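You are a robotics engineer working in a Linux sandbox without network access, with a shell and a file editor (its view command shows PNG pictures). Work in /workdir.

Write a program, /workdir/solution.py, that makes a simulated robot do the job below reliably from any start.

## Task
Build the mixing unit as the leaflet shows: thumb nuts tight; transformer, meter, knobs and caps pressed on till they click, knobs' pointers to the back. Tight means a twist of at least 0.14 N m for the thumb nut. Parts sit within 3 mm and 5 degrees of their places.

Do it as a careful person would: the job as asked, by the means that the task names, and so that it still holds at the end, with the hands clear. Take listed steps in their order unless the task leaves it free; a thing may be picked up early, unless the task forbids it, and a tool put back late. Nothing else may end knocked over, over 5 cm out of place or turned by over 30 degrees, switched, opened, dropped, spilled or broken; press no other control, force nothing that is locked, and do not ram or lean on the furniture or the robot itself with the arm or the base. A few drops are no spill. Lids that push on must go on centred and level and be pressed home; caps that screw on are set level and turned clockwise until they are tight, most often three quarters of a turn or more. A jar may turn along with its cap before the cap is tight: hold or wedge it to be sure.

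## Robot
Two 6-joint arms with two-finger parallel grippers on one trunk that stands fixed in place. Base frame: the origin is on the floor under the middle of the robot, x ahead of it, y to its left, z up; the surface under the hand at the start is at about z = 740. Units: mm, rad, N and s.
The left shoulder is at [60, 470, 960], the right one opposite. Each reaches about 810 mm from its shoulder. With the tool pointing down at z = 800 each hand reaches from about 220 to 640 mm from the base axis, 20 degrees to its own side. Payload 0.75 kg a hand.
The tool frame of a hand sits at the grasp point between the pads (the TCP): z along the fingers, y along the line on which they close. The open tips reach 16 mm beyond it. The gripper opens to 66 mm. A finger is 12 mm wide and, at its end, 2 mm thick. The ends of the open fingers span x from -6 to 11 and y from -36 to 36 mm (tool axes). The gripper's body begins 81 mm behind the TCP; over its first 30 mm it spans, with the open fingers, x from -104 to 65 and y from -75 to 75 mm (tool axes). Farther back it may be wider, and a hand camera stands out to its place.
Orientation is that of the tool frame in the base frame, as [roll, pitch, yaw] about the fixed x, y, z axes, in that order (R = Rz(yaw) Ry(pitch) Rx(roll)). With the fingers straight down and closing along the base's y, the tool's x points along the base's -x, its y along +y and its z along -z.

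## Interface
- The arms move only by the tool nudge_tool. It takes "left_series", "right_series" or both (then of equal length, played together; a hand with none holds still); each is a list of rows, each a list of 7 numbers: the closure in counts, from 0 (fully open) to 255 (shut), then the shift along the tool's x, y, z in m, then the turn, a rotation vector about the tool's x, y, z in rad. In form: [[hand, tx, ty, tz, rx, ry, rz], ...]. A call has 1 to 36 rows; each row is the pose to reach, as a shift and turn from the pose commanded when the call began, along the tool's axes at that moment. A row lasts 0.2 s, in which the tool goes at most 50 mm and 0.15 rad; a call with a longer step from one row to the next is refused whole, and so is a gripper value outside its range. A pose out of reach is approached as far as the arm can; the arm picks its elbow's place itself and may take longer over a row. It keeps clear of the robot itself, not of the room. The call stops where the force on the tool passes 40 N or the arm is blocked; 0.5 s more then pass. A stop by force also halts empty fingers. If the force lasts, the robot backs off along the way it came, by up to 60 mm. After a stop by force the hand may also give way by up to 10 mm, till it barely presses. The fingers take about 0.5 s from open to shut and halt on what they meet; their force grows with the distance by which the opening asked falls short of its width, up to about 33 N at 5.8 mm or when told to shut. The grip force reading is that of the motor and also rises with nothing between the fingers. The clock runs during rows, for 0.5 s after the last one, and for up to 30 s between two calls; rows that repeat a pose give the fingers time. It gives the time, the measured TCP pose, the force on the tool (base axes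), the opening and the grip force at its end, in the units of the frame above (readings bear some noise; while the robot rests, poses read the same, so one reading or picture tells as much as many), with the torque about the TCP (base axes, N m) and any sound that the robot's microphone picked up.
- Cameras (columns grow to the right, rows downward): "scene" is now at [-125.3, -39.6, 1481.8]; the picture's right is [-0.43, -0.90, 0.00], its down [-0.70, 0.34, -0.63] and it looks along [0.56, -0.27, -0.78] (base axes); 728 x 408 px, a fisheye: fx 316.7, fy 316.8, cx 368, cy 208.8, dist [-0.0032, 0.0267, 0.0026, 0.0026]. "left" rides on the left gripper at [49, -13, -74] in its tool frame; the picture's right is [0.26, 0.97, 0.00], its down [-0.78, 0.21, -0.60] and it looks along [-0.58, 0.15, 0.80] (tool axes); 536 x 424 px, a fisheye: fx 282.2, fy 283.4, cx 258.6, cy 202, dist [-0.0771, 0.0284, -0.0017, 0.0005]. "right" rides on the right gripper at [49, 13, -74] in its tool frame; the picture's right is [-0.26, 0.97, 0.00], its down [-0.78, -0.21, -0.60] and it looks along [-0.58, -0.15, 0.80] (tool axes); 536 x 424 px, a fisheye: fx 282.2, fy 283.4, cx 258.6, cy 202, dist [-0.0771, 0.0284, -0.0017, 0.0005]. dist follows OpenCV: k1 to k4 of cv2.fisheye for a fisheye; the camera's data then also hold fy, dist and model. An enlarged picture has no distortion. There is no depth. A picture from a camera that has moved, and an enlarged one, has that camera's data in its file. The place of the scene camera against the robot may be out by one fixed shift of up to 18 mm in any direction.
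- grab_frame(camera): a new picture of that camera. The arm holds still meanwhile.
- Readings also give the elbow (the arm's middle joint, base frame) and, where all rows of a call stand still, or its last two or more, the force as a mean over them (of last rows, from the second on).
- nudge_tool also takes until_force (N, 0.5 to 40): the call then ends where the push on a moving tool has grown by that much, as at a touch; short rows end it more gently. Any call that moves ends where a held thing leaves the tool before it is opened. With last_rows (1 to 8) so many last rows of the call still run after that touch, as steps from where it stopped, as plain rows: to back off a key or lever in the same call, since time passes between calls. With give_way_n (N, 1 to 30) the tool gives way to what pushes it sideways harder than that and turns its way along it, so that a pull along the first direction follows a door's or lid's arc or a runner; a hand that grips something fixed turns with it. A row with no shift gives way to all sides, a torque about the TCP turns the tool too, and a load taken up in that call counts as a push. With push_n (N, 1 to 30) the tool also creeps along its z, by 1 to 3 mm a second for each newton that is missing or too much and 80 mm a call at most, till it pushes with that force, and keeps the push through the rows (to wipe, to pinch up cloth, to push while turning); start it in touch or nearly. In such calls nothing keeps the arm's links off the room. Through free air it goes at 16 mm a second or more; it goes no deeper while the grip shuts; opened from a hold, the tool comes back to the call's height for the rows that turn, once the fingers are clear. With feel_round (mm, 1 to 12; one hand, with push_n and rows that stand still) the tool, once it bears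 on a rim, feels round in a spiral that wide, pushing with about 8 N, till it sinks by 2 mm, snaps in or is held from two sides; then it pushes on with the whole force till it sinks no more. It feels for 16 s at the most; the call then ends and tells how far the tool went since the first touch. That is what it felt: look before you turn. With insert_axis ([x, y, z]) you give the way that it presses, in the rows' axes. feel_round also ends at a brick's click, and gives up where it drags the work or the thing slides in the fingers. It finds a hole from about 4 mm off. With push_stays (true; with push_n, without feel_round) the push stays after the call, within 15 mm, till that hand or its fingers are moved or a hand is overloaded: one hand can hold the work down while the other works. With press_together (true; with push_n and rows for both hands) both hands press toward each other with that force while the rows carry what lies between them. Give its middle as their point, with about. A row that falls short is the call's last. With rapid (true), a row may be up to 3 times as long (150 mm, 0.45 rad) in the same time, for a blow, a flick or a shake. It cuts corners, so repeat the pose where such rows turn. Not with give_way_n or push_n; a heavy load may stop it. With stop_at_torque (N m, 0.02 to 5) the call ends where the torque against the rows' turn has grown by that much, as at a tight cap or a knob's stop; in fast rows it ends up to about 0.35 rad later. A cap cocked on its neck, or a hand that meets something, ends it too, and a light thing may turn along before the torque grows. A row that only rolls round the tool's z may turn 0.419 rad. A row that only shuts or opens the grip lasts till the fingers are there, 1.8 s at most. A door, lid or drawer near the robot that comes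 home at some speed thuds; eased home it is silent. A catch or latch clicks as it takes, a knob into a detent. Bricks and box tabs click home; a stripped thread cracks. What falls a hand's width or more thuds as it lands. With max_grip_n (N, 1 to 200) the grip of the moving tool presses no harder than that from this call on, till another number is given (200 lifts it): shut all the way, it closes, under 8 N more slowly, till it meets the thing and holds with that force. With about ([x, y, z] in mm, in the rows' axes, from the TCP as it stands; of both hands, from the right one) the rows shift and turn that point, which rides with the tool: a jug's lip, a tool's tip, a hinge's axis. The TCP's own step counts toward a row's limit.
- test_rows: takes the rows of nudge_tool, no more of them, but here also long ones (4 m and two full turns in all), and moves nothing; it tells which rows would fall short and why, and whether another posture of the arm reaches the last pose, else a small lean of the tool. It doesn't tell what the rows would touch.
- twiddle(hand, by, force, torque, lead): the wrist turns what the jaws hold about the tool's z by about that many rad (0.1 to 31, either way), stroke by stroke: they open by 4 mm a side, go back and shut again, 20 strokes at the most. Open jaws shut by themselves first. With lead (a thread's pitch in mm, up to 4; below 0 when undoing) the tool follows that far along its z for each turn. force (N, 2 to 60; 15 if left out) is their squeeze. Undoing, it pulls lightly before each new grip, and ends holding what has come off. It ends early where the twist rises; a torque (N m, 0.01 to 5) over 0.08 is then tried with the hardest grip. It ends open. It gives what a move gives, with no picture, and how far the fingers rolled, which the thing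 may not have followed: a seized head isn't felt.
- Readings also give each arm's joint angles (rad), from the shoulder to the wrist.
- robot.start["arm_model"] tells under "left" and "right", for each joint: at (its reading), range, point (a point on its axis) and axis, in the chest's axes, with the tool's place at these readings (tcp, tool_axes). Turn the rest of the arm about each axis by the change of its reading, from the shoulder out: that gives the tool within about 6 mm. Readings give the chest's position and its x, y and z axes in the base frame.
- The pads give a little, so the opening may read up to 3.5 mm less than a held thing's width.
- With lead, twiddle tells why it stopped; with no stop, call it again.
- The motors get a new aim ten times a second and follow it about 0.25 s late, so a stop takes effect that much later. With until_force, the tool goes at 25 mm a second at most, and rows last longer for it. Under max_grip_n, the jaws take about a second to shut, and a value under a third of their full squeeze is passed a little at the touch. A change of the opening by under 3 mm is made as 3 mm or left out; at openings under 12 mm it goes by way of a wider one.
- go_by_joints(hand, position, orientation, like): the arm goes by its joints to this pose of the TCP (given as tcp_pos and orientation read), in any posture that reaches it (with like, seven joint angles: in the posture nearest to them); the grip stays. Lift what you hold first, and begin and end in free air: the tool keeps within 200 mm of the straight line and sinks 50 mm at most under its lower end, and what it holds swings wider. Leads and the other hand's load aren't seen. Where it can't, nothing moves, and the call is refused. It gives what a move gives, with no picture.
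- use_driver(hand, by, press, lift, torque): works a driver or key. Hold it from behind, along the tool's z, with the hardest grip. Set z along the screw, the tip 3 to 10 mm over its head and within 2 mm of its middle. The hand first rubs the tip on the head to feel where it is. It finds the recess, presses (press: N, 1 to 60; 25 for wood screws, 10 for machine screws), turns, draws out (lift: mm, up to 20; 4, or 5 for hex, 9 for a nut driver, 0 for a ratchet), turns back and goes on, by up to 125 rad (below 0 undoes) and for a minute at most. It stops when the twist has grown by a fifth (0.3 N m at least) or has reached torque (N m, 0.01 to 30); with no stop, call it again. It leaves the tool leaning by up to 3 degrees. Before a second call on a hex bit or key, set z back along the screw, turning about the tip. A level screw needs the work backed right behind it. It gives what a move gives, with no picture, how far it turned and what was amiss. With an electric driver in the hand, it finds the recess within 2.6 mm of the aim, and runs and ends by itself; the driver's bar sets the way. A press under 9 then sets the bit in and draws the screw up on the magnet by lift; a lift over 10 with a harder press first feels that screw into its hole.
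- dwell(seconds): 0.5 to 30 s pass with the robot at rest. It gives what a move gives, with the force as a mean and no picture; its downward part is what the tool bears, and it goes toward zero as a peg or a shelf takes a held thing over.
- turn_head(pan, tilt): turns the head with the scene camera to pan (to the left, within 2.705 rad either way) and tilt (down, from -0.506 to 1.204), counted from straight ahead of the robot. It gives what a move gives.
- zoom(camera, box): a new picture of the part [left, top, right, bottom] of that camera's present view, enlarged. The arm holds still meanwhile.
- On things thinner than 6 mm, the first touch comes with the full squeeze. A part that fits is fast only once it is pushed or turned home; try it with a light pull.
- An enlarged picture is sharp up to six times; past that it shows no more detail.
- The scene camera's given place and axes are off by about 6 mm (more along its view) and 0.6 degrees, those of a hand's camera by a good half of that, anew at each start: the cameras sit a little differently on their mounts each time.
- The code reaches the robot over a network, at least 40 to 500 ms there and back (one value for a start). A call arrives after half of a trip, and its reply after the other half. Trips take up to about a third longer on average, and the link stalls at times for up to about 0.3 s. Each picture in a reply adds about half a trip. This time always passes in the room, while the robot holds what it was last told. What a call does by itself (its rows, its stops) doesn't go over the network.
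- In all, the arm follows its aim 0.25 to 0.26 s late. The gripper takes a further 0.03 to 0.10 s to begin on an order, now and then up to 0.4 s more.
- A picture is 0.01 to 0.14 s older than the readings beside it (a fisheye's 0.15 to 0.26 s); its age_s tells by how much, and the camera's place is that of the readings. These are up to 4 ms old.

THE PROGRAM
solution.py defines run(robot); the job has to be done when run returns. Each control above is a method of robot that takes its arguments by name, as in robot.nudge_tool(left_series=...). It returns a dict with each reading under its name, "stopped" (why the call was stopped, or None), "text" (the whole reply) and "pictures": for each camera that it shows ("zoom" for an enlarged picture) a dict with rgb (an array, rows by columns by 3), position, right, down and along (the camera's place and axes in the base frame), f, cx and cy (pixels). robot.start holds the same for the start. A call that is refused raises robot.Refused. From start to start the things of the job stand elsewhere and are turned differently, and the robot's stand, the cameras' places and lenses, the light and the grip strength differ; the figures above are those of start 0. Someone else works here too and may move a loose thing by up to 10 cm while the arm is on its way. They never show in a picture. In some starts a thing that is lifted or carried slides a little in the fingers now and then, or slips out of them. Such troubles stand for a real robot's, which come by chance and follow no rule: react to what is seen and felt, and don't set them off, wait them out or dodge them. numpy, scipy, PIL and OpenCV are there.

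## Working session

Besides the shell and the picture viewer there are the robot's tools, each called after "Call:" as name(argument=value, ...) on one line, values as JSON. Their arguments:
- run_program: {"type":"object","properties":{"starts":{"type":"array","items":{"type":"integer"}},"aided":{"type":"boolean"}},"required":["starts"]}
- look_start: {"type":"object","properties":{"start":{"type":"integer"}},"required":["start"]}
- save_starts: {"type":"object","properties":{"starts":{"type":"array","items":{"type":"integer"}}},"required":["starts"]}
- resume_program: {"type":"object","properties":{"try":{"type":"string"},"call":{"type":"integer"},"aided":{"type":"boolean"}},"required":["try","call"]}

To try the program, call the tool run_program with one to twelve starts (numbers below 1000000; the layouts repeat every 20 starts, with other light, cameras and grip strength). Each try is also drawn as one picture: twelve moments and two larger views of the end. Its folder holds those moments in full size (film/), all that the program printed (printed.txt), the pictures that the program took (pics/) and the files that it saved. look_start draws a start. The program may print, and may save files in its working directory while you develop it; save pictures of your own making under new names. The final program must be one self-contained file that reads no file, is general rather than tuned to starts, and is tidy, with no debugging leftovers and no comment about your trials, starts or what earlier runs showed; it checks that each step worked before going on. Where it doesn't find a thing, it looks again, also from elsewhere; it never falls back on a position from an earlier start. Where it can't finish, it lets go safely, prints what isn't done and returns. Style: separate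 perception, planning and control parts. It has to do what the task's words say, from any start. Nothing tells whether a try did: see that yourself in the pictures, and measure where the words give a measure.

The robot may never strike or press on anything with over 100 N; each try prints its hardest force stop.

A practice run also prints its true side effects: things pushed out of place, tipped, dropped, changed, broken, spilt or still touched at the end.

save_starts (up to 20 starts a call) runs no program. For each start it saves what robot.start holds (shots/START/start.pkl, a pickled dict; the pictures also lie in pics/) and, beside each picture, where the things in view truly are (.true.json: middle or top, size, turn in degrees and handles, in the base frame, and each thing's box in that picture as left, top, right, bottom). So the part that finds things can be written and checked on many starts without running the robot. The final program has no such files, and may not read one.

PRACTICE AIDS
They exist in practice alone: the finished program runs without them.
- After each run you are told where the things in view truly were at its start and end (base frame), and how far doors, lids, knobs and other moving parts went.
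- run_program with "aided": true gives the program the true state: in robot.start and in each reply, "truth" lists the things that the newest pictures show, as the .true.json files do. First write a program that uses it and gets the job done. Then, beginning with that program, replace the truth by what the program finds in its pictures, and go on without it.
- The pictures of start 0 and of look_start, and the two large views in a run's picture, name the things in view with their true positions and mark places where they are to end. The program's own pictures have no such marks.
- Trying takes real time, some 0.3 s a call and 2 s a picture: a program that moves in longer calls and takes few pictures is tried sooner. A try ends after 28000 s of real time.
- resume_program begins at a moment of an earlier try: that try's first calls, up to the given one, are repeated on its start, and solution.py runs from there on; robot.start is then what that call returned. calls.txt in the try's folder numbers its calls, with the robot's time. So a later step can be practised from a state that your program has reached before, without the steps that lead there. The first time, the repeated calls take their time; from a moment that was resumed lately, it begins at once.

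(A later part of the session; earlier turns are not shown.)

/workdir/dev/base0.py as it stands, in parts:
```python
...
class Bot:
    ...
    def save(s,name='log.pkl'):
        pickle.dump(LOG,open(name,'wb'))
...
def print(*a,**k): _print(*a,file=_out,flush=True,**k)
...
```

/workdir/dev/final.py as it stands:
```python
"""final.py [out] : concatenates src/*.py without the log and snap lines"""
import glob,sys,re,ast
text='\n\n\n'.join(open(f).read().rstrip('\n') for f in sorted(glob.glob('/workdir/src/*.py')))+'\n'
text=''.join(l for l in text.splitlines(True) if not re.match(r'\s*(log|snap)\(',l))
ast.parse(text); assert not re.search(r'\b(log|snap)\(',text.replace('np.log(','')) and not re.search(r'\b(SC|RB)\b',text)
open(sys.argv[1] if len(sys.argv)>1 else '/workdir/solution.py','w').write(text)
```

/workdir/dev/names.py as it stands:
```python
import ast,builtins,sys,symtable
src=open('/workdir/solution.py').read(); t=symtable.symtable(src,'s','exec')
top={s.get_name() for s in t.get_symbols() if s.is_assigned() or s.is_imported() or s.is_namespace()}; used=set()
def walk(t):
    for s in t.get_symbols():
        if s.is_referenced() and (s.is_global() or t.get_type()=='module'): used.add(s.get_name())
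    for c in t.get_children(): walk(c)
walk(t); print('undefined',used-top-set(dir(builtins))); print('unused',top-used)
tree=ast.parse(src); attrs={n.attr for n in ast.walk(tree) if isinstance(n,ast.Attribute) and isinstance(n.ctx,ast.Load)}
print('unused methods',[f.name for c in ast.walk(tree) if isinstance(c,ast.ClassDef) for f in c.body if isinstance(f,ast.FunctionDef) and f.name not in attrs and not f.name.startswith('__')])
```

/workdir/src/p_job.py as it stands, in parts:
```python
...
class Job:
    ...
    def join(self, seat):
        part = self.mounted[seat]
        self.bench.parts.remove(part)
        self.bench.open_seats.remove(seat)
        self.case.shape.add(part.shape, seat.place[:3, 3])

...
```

```bash
cd /workdir; grep -a -v "settle\|parts \[\|withheld\|hook " runs/063_start514/out.txt | cut -c1-150 | head -50; grep -n "score" src/m_bench.py src/i_survey.py | cut -c1-190; sed -n 140,147p src/i_survey.py
```

```text
[306 216s] case needs 0 [-1. -0. -0.]
[306 216s] grip 0.14169087149835935 40.500000000134186
[310 219s]     sight panel [0.94] 101 [ 1.08  0.93 -0.01 -2.46 -0.84 -0.74]
[313 221s]     at grip [-0.73  0.69  0.11  2.29  2.76 -0.76]
[314 221s]     threaded [-0.28  2.    0.9  -2.71 -2.45 -0.89] [3.5, -0.9, -1.8]
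[319 236s]     hold 0.78 [ 1.91 -1.8  -0.27 -9.03  2.97 12.22] 0.0 26.9
[319 237s] TROUBLE the panel is not in the hand as it should be
[322 254s]     hold 0.77 [  1.83  -1.66  -0.23 -10.88   1.76  12.91] 0.0 27.0
[322 254s]    abandon panel 0.0 30 [ 575.9  -599.13  782.93]
[325 261s]     opened [  0.5   -7.32   9.77 -11.34  -5.44  -5.12] [-3.0, 1.3, 4.4]
[335 271s]    refound case 0.79 [-1.15 -1.06 -0.01  0.04 -0.03  0.18]
[335 271s]    refound panel 0.96 [  0.3    3.28  -4.95  -0.89  -4.39 -32.79]
[335 351s]    askew panel 0.96 [ 106.72 -296.15   -0.13    2.14   -1.15  -20.89]
[335 359s] case needs 0 [-1. -0. -0.]
[335 359s] grip 0.13500645696495983 40.500000000134186
[339 367s]     sight panel [0.95] 107 [ 1.32  0.96  0.28 -4.16 -0.51 -2.3 ]
[341 368s]     at grip [-0.56  0.82  0.75 -1.   -0.37  1.94]
[342 369s]     threaded [ 0.12  1.15 -0.06 -1.56 -0.56 -5.57] [-2.8, 0.2, -0.2]
[347 374s]     hold 0.87 [ 0.71 -2.12 -0.02 -0.66 -3.91 11.86] 0.0 30.3
[351 376s]     hold 0.87 [ 0.15 -0.03  0.06  1.7   2.04  1.17] 0.0 29.9
[355 381s]     hold 0.95 [-1.93  0.2   0.47 -1.92 -2.51 -0.87] 0.0 30.0
[355 382s]     sight case [0.8] 1028 [ 0.22 -0.18 -0.02  0.02 -0.01 -1.94]
[359 385s]     hold 0.94 [ 0.78  0.09 -0.12 -0.2   1.36  0.17] 0.0 30.0
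[359 386s]     sight case [0.8] 868 [-0.36  0.1   0.01  0.02 -0.    1.58]
[370 394s]     hold 0.93 [-0.36  0.03  0.44 -0.64 -1.42  0.34] 0.0 30.2
[370 394s]    dip (0, 0) [-0.02 -0.79  8.86 -6.4  11.06 -3.4 ] [-0.2, -0.4, -3.7]
[374 402s]     hold 0.94 [ 0.99 -0.29 -0.79 -2.99 -3.06 -0.45] 0.0 30.2
[374 402s]    sunk [-0.36  0.59  1.21  1.8   4.9  -3.99] [1.1, 0.0, -3.9]
[376 405s]     opened [ 1.49 -3.38  4.82 -2.32 -6.9  -5.98] [-0.4, -0.9, 0.4]
[379 409s]     left 0.95 [ 1.05  0.7  -1.15  0.81 -6.14  5.55] [1.0, 1.2, -1.1]
src/m_bench.py:93:            log('map', round(mat.score, 2), [fit and round(fit.score, 2) for fit in fits])
src/m_bench.py:94:            if mat.score > 0.5 and all(fit and fit.score > 0.62 for fit in fits):
src/m_bench.py:116:                    if part and part.score > 0.65 and distance_to(self.things(), part.centre[None]) > 4:
src/m_bench.py:156:            if part and part.is_sure and (aside is None or (part.score > 0.8 and norm(part.centre - seed) < 6)):
src/m_bench.py:158:        log('    view', hand.name, part and (part.name, round(part.score, 2), round(part.merit), part.centre.round(1), round(part.tilt / DEG), round(part.end_margin), roun
src/m_bench.py:204:                log('   refound', fixture.name, round(fit.score, 2), difference(fit.T, fixture.T) * SC)
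src/m_bench.py:207:                    log('   askew', fixture.name, round(fit.score, 2), difference(fit.T, self.case.T) * SC)
src/m_bench.py:209:                if fit.score > (0.5 if fixture.askew else 0.6):
src/i_survey.py:14:    Its outline is a rectangle of this size at the height of its rim. A fit of it with the sure score needs no second look.
src/i_survey.py:24:    def least_score(self, T, expected):
src/i_survey.py:25:        """The score that a fit at T must have. Near the expected pose less will do, since dim light lowers all scores."""
src/i_survey.py:49:            key=lambda fit: fit.score).T
src/i_survey.py:57:               key=lambda fit: fit.score).T
src/i_survey.py:74:        return fit.score + 0.04 * fit.T[0, 0]
src/i_survey.py:92:    if fits[0].score < 0.75:
src/i_survey.py:95:    return max(fits, key=lambda fit: fit.score)
src/i_survey.py:122:        fit.score *= min(fit.count / 300, 1) * (-15 < apply(fit.T, fixture.corners)[:, 2].min() - MAT_TOP < 75)
src/i_survey.py:132:        best = distinct([fit.T for fit in sorted(fits, key=lambda fit: -fit.score)], 8, 6, 0.05)
src/i_survey.py:134:    return max(fits, key=lambda fit: fit.score)
src/i_survey.py:141:    if fits[0].score < fixture.sure:
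src/i_survey.py:144:    return max(fits, key=lambda fit: fit.score - 0.2 * gap(fit.T, hold)[1])
    fits = [locate(shape, hold, [picture], [3, 1, 3, 0.05, 0.05, 0.05], 16, pivot=PAD)]
    if fits[0].score < fixture.sure:
        fits += [locate(shape, turned(hold, rot(swing), PAD), [picture], [3, 1, 3, 0.1, 0.2, 0.1], 16, pivot=PAD)
                 for swing in grid(np.linspace(-0.2, 0.2, 5), np.linspace(-0.4, 0.4, 9), [-0.1, 0, 0.1])]
    return max(fits, key=lambda fit: fit.score - 0.2 * gap(fit.T, hold)[1])


def levelling(resting, eye):
```

```bash
cd /workdir && cp -r src backup/src_$(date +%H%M); python3 dev/final.py; python3 dev/names.py; diff backup/final_061.py solution.py; python3 -c "import ast;ast.parse(open('solution.py').read())"; cp solution.py backup/final_064.py
```

```text
undefined set()
unused {'run', 'GAIN_X'}
unused methods []
1230a1231,1235
>     def least_score(self, T, expected):
>         """The score that a fit at T must have. Near the expected pose less will do, since dim light lowers all scores."""
>         shift, turn = gap(T, expected)
>         return self.sure - (0.14 if shift < 15 and turn < 0.08 else 0.0)
> 
2541c2546,2547
<             fit, least = fit_held(held, self.hold, picture), held.sure - 0.15 * (held is bench.board)
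---
>             fit = fit_held(held, self.hold, picture)
>             least = held.sure - 0.15 if held is bench.board else held.least_score(fit.T, self.hold)
2625c2631
<             if fit.score < panel.sure or (fit.T - panel.T)[2, 3] > 3:
---
>             if fit.score < panel.least_score(fit.T, panel.T) or (fit.T - panel.T)[2, 3] > 3:
2656c2662
<         """Gives up the board or the panel. If it still hangs between the fingers, it is lowered onto whatever is below."""
---
>         """Gives up the board or the panel. If it may still hang on the fingers, it is lowered onto whatever is below."""
2660,2661c2666,2668
<         if arm.shut() > 1.2 and room > 6:
<             arm.glide(shifted(arm.tool, -EZ * (room - 6)), 6.0, free=False)
---
>         way = room + 5 if isinstance(self.grip, Hook) else (room - 6) * (arm.shut() > 1.2)
>         if way > 0:
>             arm.glide(shifted(arm.tool, -EZ * way), 6.0, free=False)
```

Call:
run_program(starts=[514,522,523,524,527,531,532,534,535,536,539])

```text
start 514: the program ran to its end; ended at 2365 s after 1510 calls; force stops 0; side effects: none; picture: runs/064_start514/film.png
truly, at the start (base frame, mm): circuit board middle [584.0, 7.0, 771.0], turned -90.0 degrees; mixing unit panel middle [579.0, -598.0, 766.0], turned -90.0 degrees; copper transformer middle [375.0, 67.0, 760.0], turned -24.0 degrees; level meter middle [457.0, -31.0, 760.0], turned 72.0 degrees; gain knob middle [380.0, -609.0, 756.0], turned -126.0 degrees; fader cap middle [452.0, -627.0, 755.0], turned -37.0 degrees; thumb nut middle [328.0, -29.0, 750.0], turned 85.0 degrees; gain knob middle [360.0, -573.0, 756.0], turned 180.0 degrees; fader cap middle [332.0, -512.0, 753.0], turned 106.0 degrees; thumb nut middle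 [356.0, 22.0, 754.0], turned -160.0 degrees; gain knob middle [421.0, -523.0, 756.0], turned 24.0 degrees; fader cap middle [432.0, -685.0, 755.0], turned 71.0 degrees; thumb nut middle [448.0, 71.0, 754.0], turned 130.0 degrees; gain knob middle [340.0, -682.0, 756.0], turned 125.0 degrees; fader cap middle [450.0, -732.0, 755.0], turned -5.0 degrees; thumb nut middle [388.0, 141.0, 754.0], turned -90.0 degrees
truly, at the end (base frame, mm): circuit board middle [517.0, -296.0, 783.0], turned -88.0 degrees; mixing unit panel middle [518.0, -295.0, 809.0], turned -88.0 degrees; gain knob middle [537.0, -215.0, 804.0], turned -88.0 degrees; fader cap middle [469.0, -217.0, 803.0], turned -88.0 degrees; fader cap middle [486.0, -252.0, 803.0], turned 92.0 degrees; fader cap middle [465.0, -289.0, 803.0], turned 93.0 degrees; gain knob middle [540.0, -323.0, 804.0], turned -88.0 degrees; fader cap middle [482.0, -325.0, 803.0], turned 91.0 degrees; thumb nut middle [437.0, -181.0, 801.0], turned -114.0 degrees; master knob middle [479.0, -371.0, 804.0], turned -88.0 degrees
truly, parts that move: teal mailer left front ear turns from 90 (shut) to 0 (open) degrees: -0 at the start, -0 to -0 on the way, -0 at the end; teal mailer front wall turns from 90 (shut) to 0 (open) degrees: 0 at the start, 0 to 0 on the way, 0 at the end
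The mixing unit is built.

start 522: the program ran to its end; ended at 2434 s after 1507 calls; force stops 0; side effects: none; picture: runs/064_start522/film.png
truly, at the start (base frame, mm): circuit board middle [584.0, 57.0, 771.0], turned -90.0 degrees; mixing unit panel middle [579.0, -548.0, 766.0], turned -90.0 degrees; copper transformer middle [362.0, 188.0, 760.0], turned 95.0 degrees; level meter middle [452.0, 191.0, 760.0], turned 114.0 degrees; gain knob middle [441.0, -554.0, 756.0], turned 96.0 degrees; fader cap middle [322.0, -633.0, 747.0], turned -160.0 degrees; thumb nut middle [373.0, 36.0, 754.0], turned 95.0 degrees; gain knob middle [344.0, -518.0, 756.0], turned -84.0 degrees; fader cap middle [410.0, -662.0, 755.0], turned 123.0 degrees; thumb nut middle [348.0, 114.0, 754.0], turned 90.0 degrees; gain knob middle [460.0, -674.0, 756.0], turned 43.0 degrees; fader cap middle [406.0, -489.0, 755.0], turned -76.0 degrees; thumb nut middle [426.0, 79.0, 754.0], turned -131.0 degrees; gain knob middle [399.0, -602.0, 756.0], turned -163.0 degrees; fader cap middle [450.0, -440.0, 755.0], turned -94.0 degrees; thumb nut middle [360.0, -16.0, 754.0], turned -178.0 degrees
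truly, at the end (base frame, mm): circuit board middle [506.0, -252.0, 783.0], turned -87.0 degrees; mixing unit panel middle [507.0, -250.0, 809.0], turned -87.0 degrees; level meter middle [537.0, -324.0, 779.0], turned -88.0 degrees; fader cap middle [456.0, -174.0, 803.0], turned 93.0 degrees; thumb nut middle [588.0, -364.0, 801.0], turned 41.0 degrees; fader cap middle [453.0, -246.0, 803.0], turned -87.0 degrees; thumb nut middle [424.0, -138.0, 801.0], turned -139.0 degrees; fader cap middle [471.0, -281.0, 803.0], turned -87.0 degrees; thumb nut middle [578.0, -131.0, 801.0], turned 145.0 degrees; master knob middle [469.0, -327.0, 804.0], turned -87.0 degrees
truly, parts that move: teal mailer front wall turns from 90 (shut) to 0 (open) degrees: 0 at the start, 0 to 0 on the way, 0 at the end; teal mailer left front ear turns from 90 (shut) to 0 (open) degrees: -0 at the start, -0 to -0 on the way, -0 at the end; teal mailer right front ear turns from 90 (shut) to 0 (open) degrees: -0 at the start, -0 to -0 on the way, -0 at the end
The mixing unit is built.

start 523: the program ran to its end; ended at 2530 s after 1547 calls; force stops 0; side effects: none; picture: runs/064_start523/film.png
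truly, at the start (base frame, mm): circuit board middle [534.0, 107.0, 771.0], turned -90.0 degrees; mixing unit panel middle [529.0, -498.0, 766.0], turned -90.0 degrees; copper transformer middle [350.0, 260.0, 751.0], turned -1.0 degrees; level meter middle [386.0, 104.0, 760.0], turned -3.0 degrees; gain knob middle [358.0, -445.0, 756.0], turned -38.0 degrees; fader cap middle [298.0, -498.0, 755.0], turned 117.0 degrees; thumb nut middle [426.0, 149.0, 754.0], turned 133.0 degrees; gain knob middle [414.0, -394.0, 756.0], turned -178.0 degrees; fader cap middle [305.0, -612.0, 755.0], turned -131.0 degrees; thumb nut middle [382.0, 195.0, 754.0], turned 58.0 degrees; gain knob middle [390.0, -633.0, 756.0], turned -141.0 degrees; fader cap middle [315.0, -552.0, 755.0], turned 113.0 degrees; thumb nut middle [385.0, 57.0, 754.0], turned 28.0 degrees; gain knob middle [347.0, -506.0, 756.0], turned -57.0 degrees; fader cap middle [331.0, -398.0, 755.0], turned -101.0 degrees; thumb nut middle [315.0, 155.0, 754.0], turned 148.0 degrees
truly, at the end (base frame, mm): circuit board middle [470.0, -193.0, 783.0], turned -89.0 degrees; mixing unit panel middle [471.0, -192.0, 809.0], turned -89.0 degrees; level meter middle [499.0, -267.0, 779.0], turned -90.0 degrees; gain knob middle [491.0, -113.0, 804.0], turned -90.0 degrees; fader cap middle [423.0, -113.0, 803.0], turned 90.0 degrees; thumb nut middle [549.0, -308.0, 801.0], turned 51.0 degrees; gain knob middle [492.0, -149.0, 804.0], turned -90.0 degrees; fader cap middle [440.0, -149.0, 803.0], turned -89.0 degrees; thumb nut middle [392.0, -76.0, 801.0], turned 27.0 degrees; fader cap middle [418.0, -185.0, 803.0], turned 91.0 degrees; fader cap middle [435.0, -221.0, 803.0], turned -88.0 degrees; master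 knob middle [431.0, -267.0, 804.0], turned -90.0 degrees
truly, parts that move: teal mailer front wall turns from 90 (shut) to 0 (open) degrees: 0 at the start, 0 to 0 on the way, 0 at the end; teal mailer left front ear turns from 90 (shut) to 0 (open) degrees: -0 at the start, -0 to -0 on the way, -0 at the end
Trouble: the meter is not where it was.
The mixing unit is built.

start 524: the program ran to its end; ended at 2520 s after 1494 calls; force stops 0; side effects: none; picture: runs/064_start524/film.png
truly, at the start (base frame, mm): circuit board middle [534.0, 57.0, 771.0], turned -90.0 degrees; mixing unit panel middle [529.0, -548.0, 766.0], turned -90.0 degrees; copper transformer middle [270.0, 151.0, 751.0], turned -92.0 degrees; level meter middle [366.0, 105.0, 760.0], turned 146.0 degrees; gain knob middle [389.0, -488.0, 756.0], turned 165.0 degrees; fader cap middle [330.0, -649.0, 755.0], turned -131.0 degrees; thumb nut middle [330.0, 59.0, 754.0], turned -138.0 degrees; gain knob middle [297.0, -440.0, 756.0], turned -124.0 degrees; fader cap middle [408.0, -582.0, 755.0], turned -73.0 degrees; thumb nut middle [454.0, 186.0, 754.0], turned 95.0 degrees; gain knob middle [389.0, -676.0, 756.0], turned 4.0 degrees; fader cap middle [337.0, -517.0, 755.0], turned 12.0 degrees; thumb nut middle [335.0, 181.0, 754.0], turned 110.0 degrees; gain knob middle [404.0, -638.0, 756.0], turned -17.0 degrees; fader cap middle [297.0, -493.0, 755.0], turned -61.0 degrees; thumb nut middle [300.0, -30.0, 754.0], turned 0.0 degrees
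truly, at the end (base frame, mm): circuit board middle [452.0, -252.0, 783.0], turned -89.0 degrees; mixing unit panel middle [453.0, -250.0, 809.0], turned -89.0 degrees; level meter middle [481.0, -325.0, 779.0], turned -89.0 degrees; gain knob middle [473.0, -171.0, 804.0], turned -89.0 degrees; fader cap middle [405.0, -172.0, 803.0], turned -88.0 degrees; gain knob middle [474.0, -207.0, 804.0], turned -89.0 degrees; fader cap middle [422.0, -208.0, 803.0], turned -89.0 degrees; thumb nut middle [374.0, -135.0, 801.0], turned 68.0 degrees; gain knob middle [474.0, -243.0, 804.0], turned -90.0 degrees; fader cap middle [400.0, -244.0, 803.0], turned 92.0 degrees; thumb nut middle [531.0, -367.0, 801.0], turned 40.0 degrees; fader cap middle [416.0, -280.0, 803.0], turned -88.0 degrees; thumb nut middle [528.0, -133.0, 801.0], turned -77.0 degrees; master knob middle [413.0, -326.0, 804.0], turned -89.0 degrees
truly, parts that move: teal mailer front wall turns from 90 (shut) to 0 (open) degrees: 0 at the start, 0 to 0 on the way, 0 at the end; teal mailer left front ear turns from 90 (shut) to 0 (open) degrees: -0 at the start, -0 to -0 on the way, -0 at the end; teal mailer right front ear turns from 90 (shut) to 0 (open) degrees: -0 at the start, -0 to -0 on the way, -0 at the end
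Trouble: the hand was stopped on its way.
The mixing unit is built.

start 527: the program ran to its end; ended at 2371 s after 1342 calls; force stops 0; side effects: none; picture: runs/064_start527/film.png
truly, at the start (base frame, mm): circuit board middle [534.0, 7.0, 771.0], turned -90.0 degrees; mixing unit panel middle [529.0, -598.0, 766.0], turned -90.0 degrees; copper transformer middle [416.0, -15.0, 760.0], turned -111.0 degrees; level meter middle [339.0, 137.0, 760.0], turned -114.0 degrees; gain knob middle [402.0, -620.0, 756.0], turned -38.0 degrees; fader cap middle [295.0, -633.0, 755.0], turned -167.0 degrees; thumb nut middle [292.0, 27.0, 754.0], turned -85.0 degrees; gain knob middle [393.0, -503.0, 756.0], turned -110.0 degrees; fader cap middle [403.0, -703.0, 755.0], turned -29.0 degrees; thumb nut middle [400.0, 156.0, 746.0], turned -11.0 degrees; gain knob middle [336.0, -642.0, 756.0], turned 145.0 degrees; fader cap middle [301.0, -564.0, 755.0], turned 141.0 degrees; thumb nut middle [406.0, 92.0, 754.0], turned 11.0 degrees; gain knob middle [304.0, -733.0, 756.0], turned 141.0 degrees; fader cap middle [335.0, -512.0, 755.0], turned -120.0 degrees; thumb nut middle [341.0, -411.0, 754.0], turned 171.0 degrees
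truly, at the end (base frame, mm): circuit board middle [467.0, -297.0, 783.0], turned -89.0 degrees; mixing unit panel middle [468.0, -296.0, 809.0], turned -89.0 degrees; level meter middle [496.0, -371.0, 779.0], turned -88.0 degrees; fader cap middle [420.0, -218.0, 803.0], turned -88.0 degrees; fader cap middle [436.0, -254.0, 803.0], turned 91.0 degrees; thumb nut middle [388.0, -182.0, 801.0], turned -22.0 degrees; fader cap middle [415.0, -290.0, 803.0], turned 91.0 degrees; thumb nut middle [546.0, -413.0, 801.0], turned -13.0 degrees; fader cap middle [432.0, -326.0, 803.0], turned -89.0 degrees; thumb nut middle [542.0, -179.0, 801.0], turned 178.0 degrees; master knob middle [428.0, -372.0, 804.0], turned -90.0 degrees
truly, parts that move: teal mailer front wall turns from 90 (shut) to 0 (open) degrees: 0 at the start, 0 to 0 on the way, 0 at the end
The mixing unit is built.

start 531: the program ran to its end; ended at 2767 s after 1751 calls; force stops 0; side effects: none; picture: runs/064_start531/film.png
truly, at the start (base frame, mm): circuit board middle [484.0, 107.0, 771.0], turned -90.0 degrees; mixing unit panel middle [479.0, -498.0, 766.0], turned -90.0 degrees; copper transformer middle [371.0, 195.0, 760.0], turned 11.0 degrees; level meter middle [372.0, 119.0, 760.0], turned -35.0 degrees; gain knob middle [265.0, -655.0, 750.0], turned -174.0 degrees; fader cap middle [306.0, -643.0, 754.0], turned 40.0 degrees; thumb nut middle [414.0, 251.0, 749.0], turned 55.0 degrees; gain knob middle [346.0, -572.0, 756.0], turned 150.0 degrees; fader cap middle [312.0, -506.0, 755.0], turned -111.0 degrees; thumb nut middle [323.0, 103.0, 754.0], turned -12.0 degrees; gain knob middle [269.0, -558.0, 756.0], turned 170.0 degrees; fader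 cap middle [264.0, -596.0, 755.0], turned -107.0 degrees; thumb nut middle [293.0, 176.0, 754.0], turned -54.0 degrees; gain knob middle [264.0, -511.0, 756.0], turned -114.0 degrees; fader cap middle [349.0, -469.0, 755.0], turned -107.0 degrees; thumb nut middle [300.0, 259.0, 750.0], turned 8.0 degrees
truly, at the end (base frame, mm): circuit board middle [401.0, -196.0, 783.0], turned -86.0 degrees; mixing unit panel middle [402.0, -195.0, 809.0], turned -86.0 degrees; level meter middle [434.0, -268.0, 779.0], turned -85.0 degrees; gain knob middle [418.0, -115.0, 804.0], turned -86.0 degrees; fader cap middle [350.0, -119.0, 803.0], turned -86.0 degrees; thumb nut middle [317.0, -84.0, 801.0], turned 103.0 degrees; gain knob middle [420.0, -151.0, 804.0], turned -86.0 degrees; fader cap middle [368.0, -154.0, 803.0], turned -86.0 degrees; thumb nut middle [470.0, -74.0, 801.0], turned 166.0 degrees; fader cap middle [349.0, -192.0, 803.0], turned -85.0 degrees; thumb nut middle [333.0, -318.0, 801.0], turned -163.0 degrees; gain knob middle [425.0, -222.0, 804.0], turned -86.0 degrees; fader cap middle [367.0, -226.0, 803.0], turned -85.0 degrees; thumb nut middle [486.0, -307.0, 801.0], turned 156.0 degrees; master knob middle [366.0, -273.0, 804.0], turned -86.0 degrees
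Trouble: the board is not where it was.
Trouble: the thumb nut is not in the hand as it should be.
Trouble: the hand was stopped on its way.
Trouble: the thumb nut is not in the hand as it should be.
Trouble: the arm was stopped on its way.
The mixing unit is built.

start 532: the program ran to its end; ended at 2266 s after 1476 calls; force stops 0; side effects: none; picture: runs/064_start532/film.png
truly, at the start (base frame, mm): circuit board middle [534.0, -43.0, 771.0], turned -90.0 degrees; mixing unit panel middle [529.0, -648.0, 766.0], turned -90.0 degrees; copper transformer middle [376.0, -49.0, 760.0], turned -139.0 degrees; level meter middle [445.0, 100.0, 758.0], turned -35.0 degrees; gain knob middle [350.0, -753.0, 756.0], turned -108.0 degrees; fader cap middle [345.0, -636.0, 755.0], turned -98.0 degrees; thumb nut middle [293.0, 7.0, 754.0], turned -152.0 degrees; gain knob middle [338.0, -703.0, 756.0], turned 74.0 degrees; fader cap middle [341.0, -594.0, 755.0], turned 62.0 degrees; thumb nut middle [359.0, 104.0, 750.0], turned 169.0 degrees; gain knob middle [384.0, -568.0, 756.0], turned 93.0 degrees; fader cap middle [402.0, -660.0, 755.0], turned 130.0 degrees; thumb nut middle [429.0, -12.0, 754.0], turned 68.0 degrees; gain knob middle [303.0, -560.0, 756.0], turned -72.0 degrees; fader cap middle [282.0, -659.0, 753.0], turned 79.0 degrees; thumb nut middle [300.0, 49.0, 754.0], turned 6.0 degrees
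truly, at the end (base frame, mm): circuit board middle [450.0, -353.0, 783.0], turned -90.0 degrees; mixing unit panel middle [452.0, -352.0, 809.0], turned -90.0 degrees; level meter middle [478.0, -427.0, 779.0], turned -90.0 degrees; gain knob middle [473.0, -273.0, 804.0], turned -89.0 degrees; fader cap middle [405.0, -272.0, 803.0], turned -91.0 degrees; thumb nut middle [529.0, -236.0, 801.0], turned 149.0 degrees; gain knob middle [473.0, -309.0, 804.0], turned -91.0 degrees; fader cap middle [421.0, -308.0, 803.0], turned 89.0 degrees; thumb nut middle [375.0, -235.0, 801.0], turned 92.0 degrees; gain knob middle [472.0, -345.0, 804.0], turned -92.0 degrees; fader cap middle [398.0, -344.0, 803.0], turned 91.0 degrees; gain knob middle [472.0, -381.0, 804.0], turned -90.0 degrees; fader cap middle [414.0, -380.0, 803.0], turned -90.0 degrees; thumb nut middle [373.0, -469.0, 801.0], turned -64.0 degrees; master knob middle [410.0, -426.0, 804.0], turned -90.0 degrees
truly, parts that move: teal mailer front wall turns from 90 (shut) to 0 (open) degrees: 0 at the start, 0 to 0 on the way, 0 at the end
The mixing unit is built.

start 534: the program ran to its end; ended at 2512 s after 1604 calls; force stops 0; side effects: none; picture: runs/064_start534/film.png
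truly, at the start (base frame, mm): circuit board middle [584.0, 7.0, 771.0], turned -90.0 degrees; mixing unit panel middle [579.0, -598.0, 766.0], turned -90.0 degrees; copper transformer middle [375.0, 67.0, 760.0], turned -24.0 degrees; level meter middle [457.0, -31.0, 760.0], turned 72.0 degrees; gain knob middle [380.0, -609.0, 756.0], turned -126.0 degrees; fader cap middle [452.0, -627.0, 755.0], turned -37.0 degrees; thumb nut middle [328.0, -29.0, 750.0], turned 85.0 degrees; gain knob middle [360.0, -573.0, 756.0], turned 180.0 degrees; fader cap middle [332.0, -512.0, 753.0], turned 106.0 degrees; thumb nut middle [356.0, 22.0, 754.0], turned -160.0 degrees; gain knob middle [421.0, -523.0, 756.0], turned 24.0 degrees; fader cap middle [432.0, -685.0, 755.0], turned 71.0 degrees; thumb nut middle [448.0, 71.0, 754.0], turned 130.0 degrees; gain knob middle [340.0, -682.0, 756.0], turned 125.0 degrees; fader cap middle [450.0, -732.0, 755.0], turned -5.0 degrees; thumb nut middle [388.0, 141.0, 754.0], turned -90.0 degrees
truly, at the end (base frame, mm): circuit board middle [504.0, -301.0, 783.0], turned -88.0 degrees; mixing unit panel middle [505.0, -300.0, 809.0], turned -88.0 degrees; level meter middle [534.0, -375.0, 779.0], turned -87.0 degrees; fader cap middle [456.0, -223.0, 803.0], turned -88.0 degrees; thumb nut middle [578.0, -182.0, 801.0], turned -26.0 degrees; thumb nut middle [431.0, -420.0, 801.0], turned 161.0 degrees; fader cap middle [452.0, -295.0, 803.0], turned 92.0 degrees; thumb nut middle [585.0, -416.0, 801.0], turned 83.0 degrees; fader cap middle [469.0, -330.0, 803.0], turned 92.0 degrees; thumb nut middle [424.0, -186.0, 801.0], turned 73.0 degrees; master knob middle [467.0, -377.0, 804.0], turned -89.0 degrees
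truly, parts that move: teal mailer front wall turns from 90 (shut) to 0 (open) degrees: 0 at the start, 0 to 0 on the way, 0 at the end
Trouble: the fingers did not close on the transformer as they should.
The mixing unit is built.

start 535: the program ran to its end; ended at 2666 s after 1633 calls; force stops 0; side effects: none; picture: runs/064_start535/film.png
truly, at the start (base frame, mm): circuit board middle [534.0, 157.0, 771.0], turned -90.0 degrees; mixing unit panel middle [529.0, -448.0, 766.0], turned -90.0 degrees; copper transformer middle [408.0, 110.0, 760.0], turned -108.0 degrees; level meter middle [341.0, 338.0, 752.0], turned 75.0 degrees; gain knob middle [397.0, -519.0, 756.0], turned -39.0 degrees; fader cap middle [354.0, -556.0, 755.0], turned -56.0 degrees; thumb nut middle [306.0, 110.0, 754.0], turned 148.0 degrees; gain knob middle [362.0, -333.0, 756.0], turned 29.0 degrees; fader cap middle [369.0, -383.0, 755.0], turned 38.0 degrees; thumb nut middle [383.0, 172.0, 754.0], turned -14.0 degrees; gain knob middle [307.0, -584.0, 756.0], turned -21.0 degrees; fader cap middle [358.0, -513.0, 755.0], turned -81.0 degrees; thumb nut middle [359.0, 280.0, 754.0], turned 99.0 degrees; gain knob middle [414.0, -388.0, 756.0], turned 163.0 degrees; fader cap middle [301.0, -367.0, 755.0], turned 147.0 degrees; thumb nut middle [440.0, 303.0, 750.0], turned -3.0 degrees
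truly, at the end (base frame, mm): circuit board middle [475.0, -145.0, 783.0], turned -86.0 degrees; mixing unit panel middle [476.0, -144.0, 809.0], turned -86.0 degrees; level meter middle [508.0, -217.0, 779.0], turned -86.0 degrees; gain knob middle [491.0, -64.0, 804.0], turned -86.0 degrees; fader cap middle [423.0, -69.0, 803.0], turned -86.0 degrees; thumb nut middle [544.0, -23.0, 801.0], turned 120.0 degrees; gain knob middle [494.0, -100.0, 804.0], turned -87.0 degrees; fader cap middle [442.0, -104.0, 803.0], turned 94.0 degrees; thumb nut middle [407.0, -267.0, 801.0], turned -93.0 degrees; gain knob middle [496.0, -136.0, 804.0], turned -86.0 degrees; fader cap middle [423.0, -141.0, 803.0], turned -85.0 degrees; thumb nut middle [561.0, -256.0, 801.0], turned 31.0 degrees; gain knob middle [499.0, -172.0, 804.0], turned -87.0 degrees; fader cap middle [441.0, -176.0, 803.0], turned 95.0 degrees; thumb nut middle [390.0, -34.0, 801.0], turned 144.0 degrees; master knob middle [440.0, -222.0, 804.0], turned -85.0 degrees
truly, parts that move: teal mailer front wall turns from 90 (shut) to 0 (open) degrees: 0 at the start, 0 to 0 on the way, 0 at the end; teal mailer right front ear turns from 90 (shut) to 0 (open) degrees: -0 at the start, -0 to -0 on the way, -0 at the end
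The mixing unit is built.

start 536: the program ran to its end; ended at 3162 s after 1682 calls; force stops 1, the hardest at 40 N; side effects: none; picture: runs/064_start536/film.png
truly, at the start (base frame, mm): circuit board middle [584.0, 57.0, 771.0], turned -90.0 degrees; mixing unit panel middle [579.0, -548.0, 766.0], turned -90.0 degrees; copper transformer middle [423.0, 184.0, 760.0], turned -52.0 degrees; level meter middle [478.0, 189.0, 760.0], turned -9.0 degrees; gain knob middle [423.0, -577.0, 756.0], turned 14.0 degrees; fader cap middle [396.0, -630.0, 755.0], turned -79.0 degrees; thumb nut middle [359.0, 158.0, 754.0], turned 131.0 degrees; gain knob middle [439.0, -433.0, 756.0], turned -98.0 degrees; fader cap middle [323.0, -554.0, 747.0], turned -36.0 degrees; thumb nut middle [340.0, 36.0, 754.0], turned 125.0 degrees; gain knob middle [454.0, -656.0, 756.0], turned 95.0 degrees; fader cap middle [377.0, -707.0, 747.0], turned -113.0 degrees; thumb nut middle [412.0, 39.0, 754.0], turned 31.0 degrees; gain knob middle [375.0, -568.0, 756.0], turned -135.0 degrees; fader cap middle [354.0, -433.0, 755.0], turned -128.0 degrees; thumb nut middle [483.0, 70.0, 754.0], turned 95.0 degrees
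truly, at the end (base frame, mm): circuit board middle [518.0, -238.0, 783.0], turned -89.0 degrees; mixing unit panel middle [519.0, -238.0, 809.0], turned -89.0 degrees; level meter middle [547.0, -312.0, 779.0], turned -88.0 degrees; fader cap middle [471.0, -159.0, 803.0], turned -89.0 degrees; thumb nut middle [440.0, -123.0, 801.0], turned 104.0 degrees; thumb nut middle [594.0, -121.0, 801.0], turned 111.0 degrees; fader cap middle [466.0, -231.0, 803.0], turned 91.0 degrees; fader cap middle [482.0, -267.0, 803.0], turned -88.0 degrees; thumb nut middle [597.0, -355.0, 801.0], turned 27.0 degrees; master knob middle [479.0, -313.0, 804.0], turned -89.0 degrees
truly, parts that move: teal mailer right front ear turns from 90 (shut) to 0 (open) degrees: -0 at the start, -0 to -0 on the way, -0 at the end; teal mailer left front ear turns from 90 (shut) to 0 (open) degrees: -0 at the start, -0 to -0 on the way, -0 at the end; teal mailer front wall turns from 90 (shut) to 0 (open) degrees: 0 at the start, 0 to 0 on the way, 0 at the end
The mixing unit is built.

start 539: the program ran to its end; ended at 2077 s after 651 calls; force stops 0; side effects: mx meter on the floor; picture: runs/064_start539/film.png
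truly, at the start (base frame, mm): circuit board middle [534.0, 107.0, 771.0], turned -90.0 degrees; mixing unit panel middle [529.0, -498.0, 766.0], turned -90.0 degrees; copper transformer middle [305.0, 48.0, 760.0], turned 118.0 degrees; level meter middle [312.0, 249.0, 758.0], turned 160.0 degrees; gain knob middle [332.0, -616.0, 756.0], turned -147.0 degrees; fader cap middle [417.0, -648.0, 752.0], turned 6.0 degrees; thumb nut middle [416.0, 124.0, 754.0], turned 170.0 degrees; gain knob middle [379.0, -501.0, 756.0], turned 86.0 degrees; fader cap middle [398.0, -569.0, 755.0], turned 40.0 degrees; thumb nut middle [512.0, 240.0, 754.0], turned 124.0 degrees; gain knob middle [267.0, -516.0, 750.0], turned -92.0 degrees; fader cap middle [349.0, -558.0, 755.0], turned 114.0 degrees; thumb nut middle [357.0, 88.0, 754.0], turned -179.0 degrees; gain knob middle [296.0, -461.0, 756.0], turned -60.0 degrees; fader cap middle [296.0, -406.0, 755.0], turned 84.0 degrees; thumb nut middle [332.0, 194.0, 754.0], turned -44.0 degrees
truly, at the end (base frame, mm): circuit board middle [407.0, -196.0, 783.0], turned -93.0 degrees; mixing unit panel middle [529.0, -498.0, 766.0], turned -90.0 degrees; copper transformer middle [305.0, 48.0, 760.0], turned 118.0 degrees; gain knob middle [332.0, -616.0, 756.0], turned -147.0 degrees; fader cap middle [417.0, -648.0, 752.0], turned 6.0 degrees; thumb nut middle [416.0, 124.0, 754.0], turned 170.0 degrees; gain knob middle [379.0, -501.0, 756.0], turned 86.0 degrees; thumb nut middle [512.0, 240.0, 754.0], turned 124.0 degrees; gain knob middle [267.0, -516.0, 750.0], turned -92.0 degrees; fader cap middle [349.0, -558.0, 755.0], turned 113.0 degrees; thumb nut middle [357.0, 88.0, 754.0], turned -179.0 degrees; gain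 knob middle [296.0, -461.0, 756.0], turned -60.0 degrees; fader cap middle [296.0, -406.0, 755.0], turned 84.0 degrees; thumb nut middle [332.0, 194.0, 754.0], turned -44.0 degrees; master knob middle [446.0, -33.0, 756.0], turned -4.0 degrees
truly, parts that move: teal mailer front wall turns from 90 (shut) to 0 (open) degrees: 0 at the start, 0 to 0 on the way, 0 at the end
Trouble: the arm was stopped on its way.
Trouble: the meter is not where it was.
Trouble: the fingers did not close on the meter as they should.
Trouble: the meter is not where it was.
Trouble: the meter is not where it was.
Trouble: the meter is not where it was.
Not done: meter, transformer, panel, thumb nut (4 times), master knob, red gain knob, yellow gain knob, green gain knob, blue gain knob, red fader cap, yellow fader cap, green fader cap, blue fader cap, return of the unit to its place
```

```bash
cd /workdir && python3 - <<'E'
from PIL import Image, ImageDraw
import glob,os,numpy as np
n=lambda f:int(os.path.basename(f).split('_')[0])
S=[522,523,524,527,531,532,534,535,536]
W=Image.new('RGB',(1600,1500))
for i,s in enumerate(S):
    big=np.asarray(Image.open(f'runs/064_start{s}/film.png').convert('RGB').crop((0,600,640,1000))).astype(int)
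    m=(big[...,0]>200)&(big[...,2]>200)&(big[...,1]<90); ys,xs=np.nonzero(m)
    cx,cy=(xs.min()+xs.max())//2,(ys.min()+ys.max())//2
    im=Image.open(sorted(glob.glob(f'runs/064_start{s}/film/11_*'))[0]).convert('RGB').crop((cx-66,cy-50,cx+66,cy+50)).resize((396,300),Image.LANCZOS)
    ImageDraw.Draw(im).text((4,4),str(s),fill=(255,0,255))
    zs=sorted(glob.glob(f'runs/064_start{s}/pics/*_zoom.png'),key=n)
    rs=[f for f in sorted(glob.glob(f'runs/064_start{s}/pics/*_right.png'),key=n) if n(f)<n(zs[-2])]
    r=Image.open(rs[-1]).convert('RGB').resize((396,300),Image.LANCZOS)
    W.paste(im,((i%2)*800,(i//2)*300)); W.paste(r,((i%2)*800+400,(i//2)*300))
W.save('/tmp/r106.png')
fs=sorted(glob.glob('runs/064_start539/pics/*.png'),key=n)
sel=[f for f in fs if 'zoom' not in f and n(f)>150]
print(len(sel),' '.join(os.path.basename(f)[:-4].replace('_right','r').replace('_left','l').replace('_scene','S') for f in sel))
E
```

```text
139 155r 181r 188l 195l 208r 214r 216r 219r 221r 234r 236r 238r 240r 249r 251r 260l 264l 265l 270l 275l 282l 284l 290S 297l 301l 307l 308l 312l 313l 318l 322l 323l 328l 335r 340S 347r 352r 356r 357r 364l 368l 369l 373l 377l 382l 383l 387l 388l 394r 395r 399r 404r 408r 409r 415r 420S 428r 429r 433r 434r 439r 444r 445r 456S 463r 464r 468r 469r 474r 475r 479r 480r 484r 488r 489r 494r 495r 499r 500r 504r 505r 510r 511r 515r 521r 522r 527S 535r 539r 543r 544r 549r 550r 554r 558r 559r 563r 564r 568r 569r 574r 578r 579r 583r 588r 589r 595S 602r 606r 610r 611r 616r 617r 621r 625r 626r 630r 631r 635r 639r 640r 645r 649r 650r 654r 655r 659r 660r 664r 669r 670r 676l 680S 687r 691r 695r 696r 701r 707S
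```

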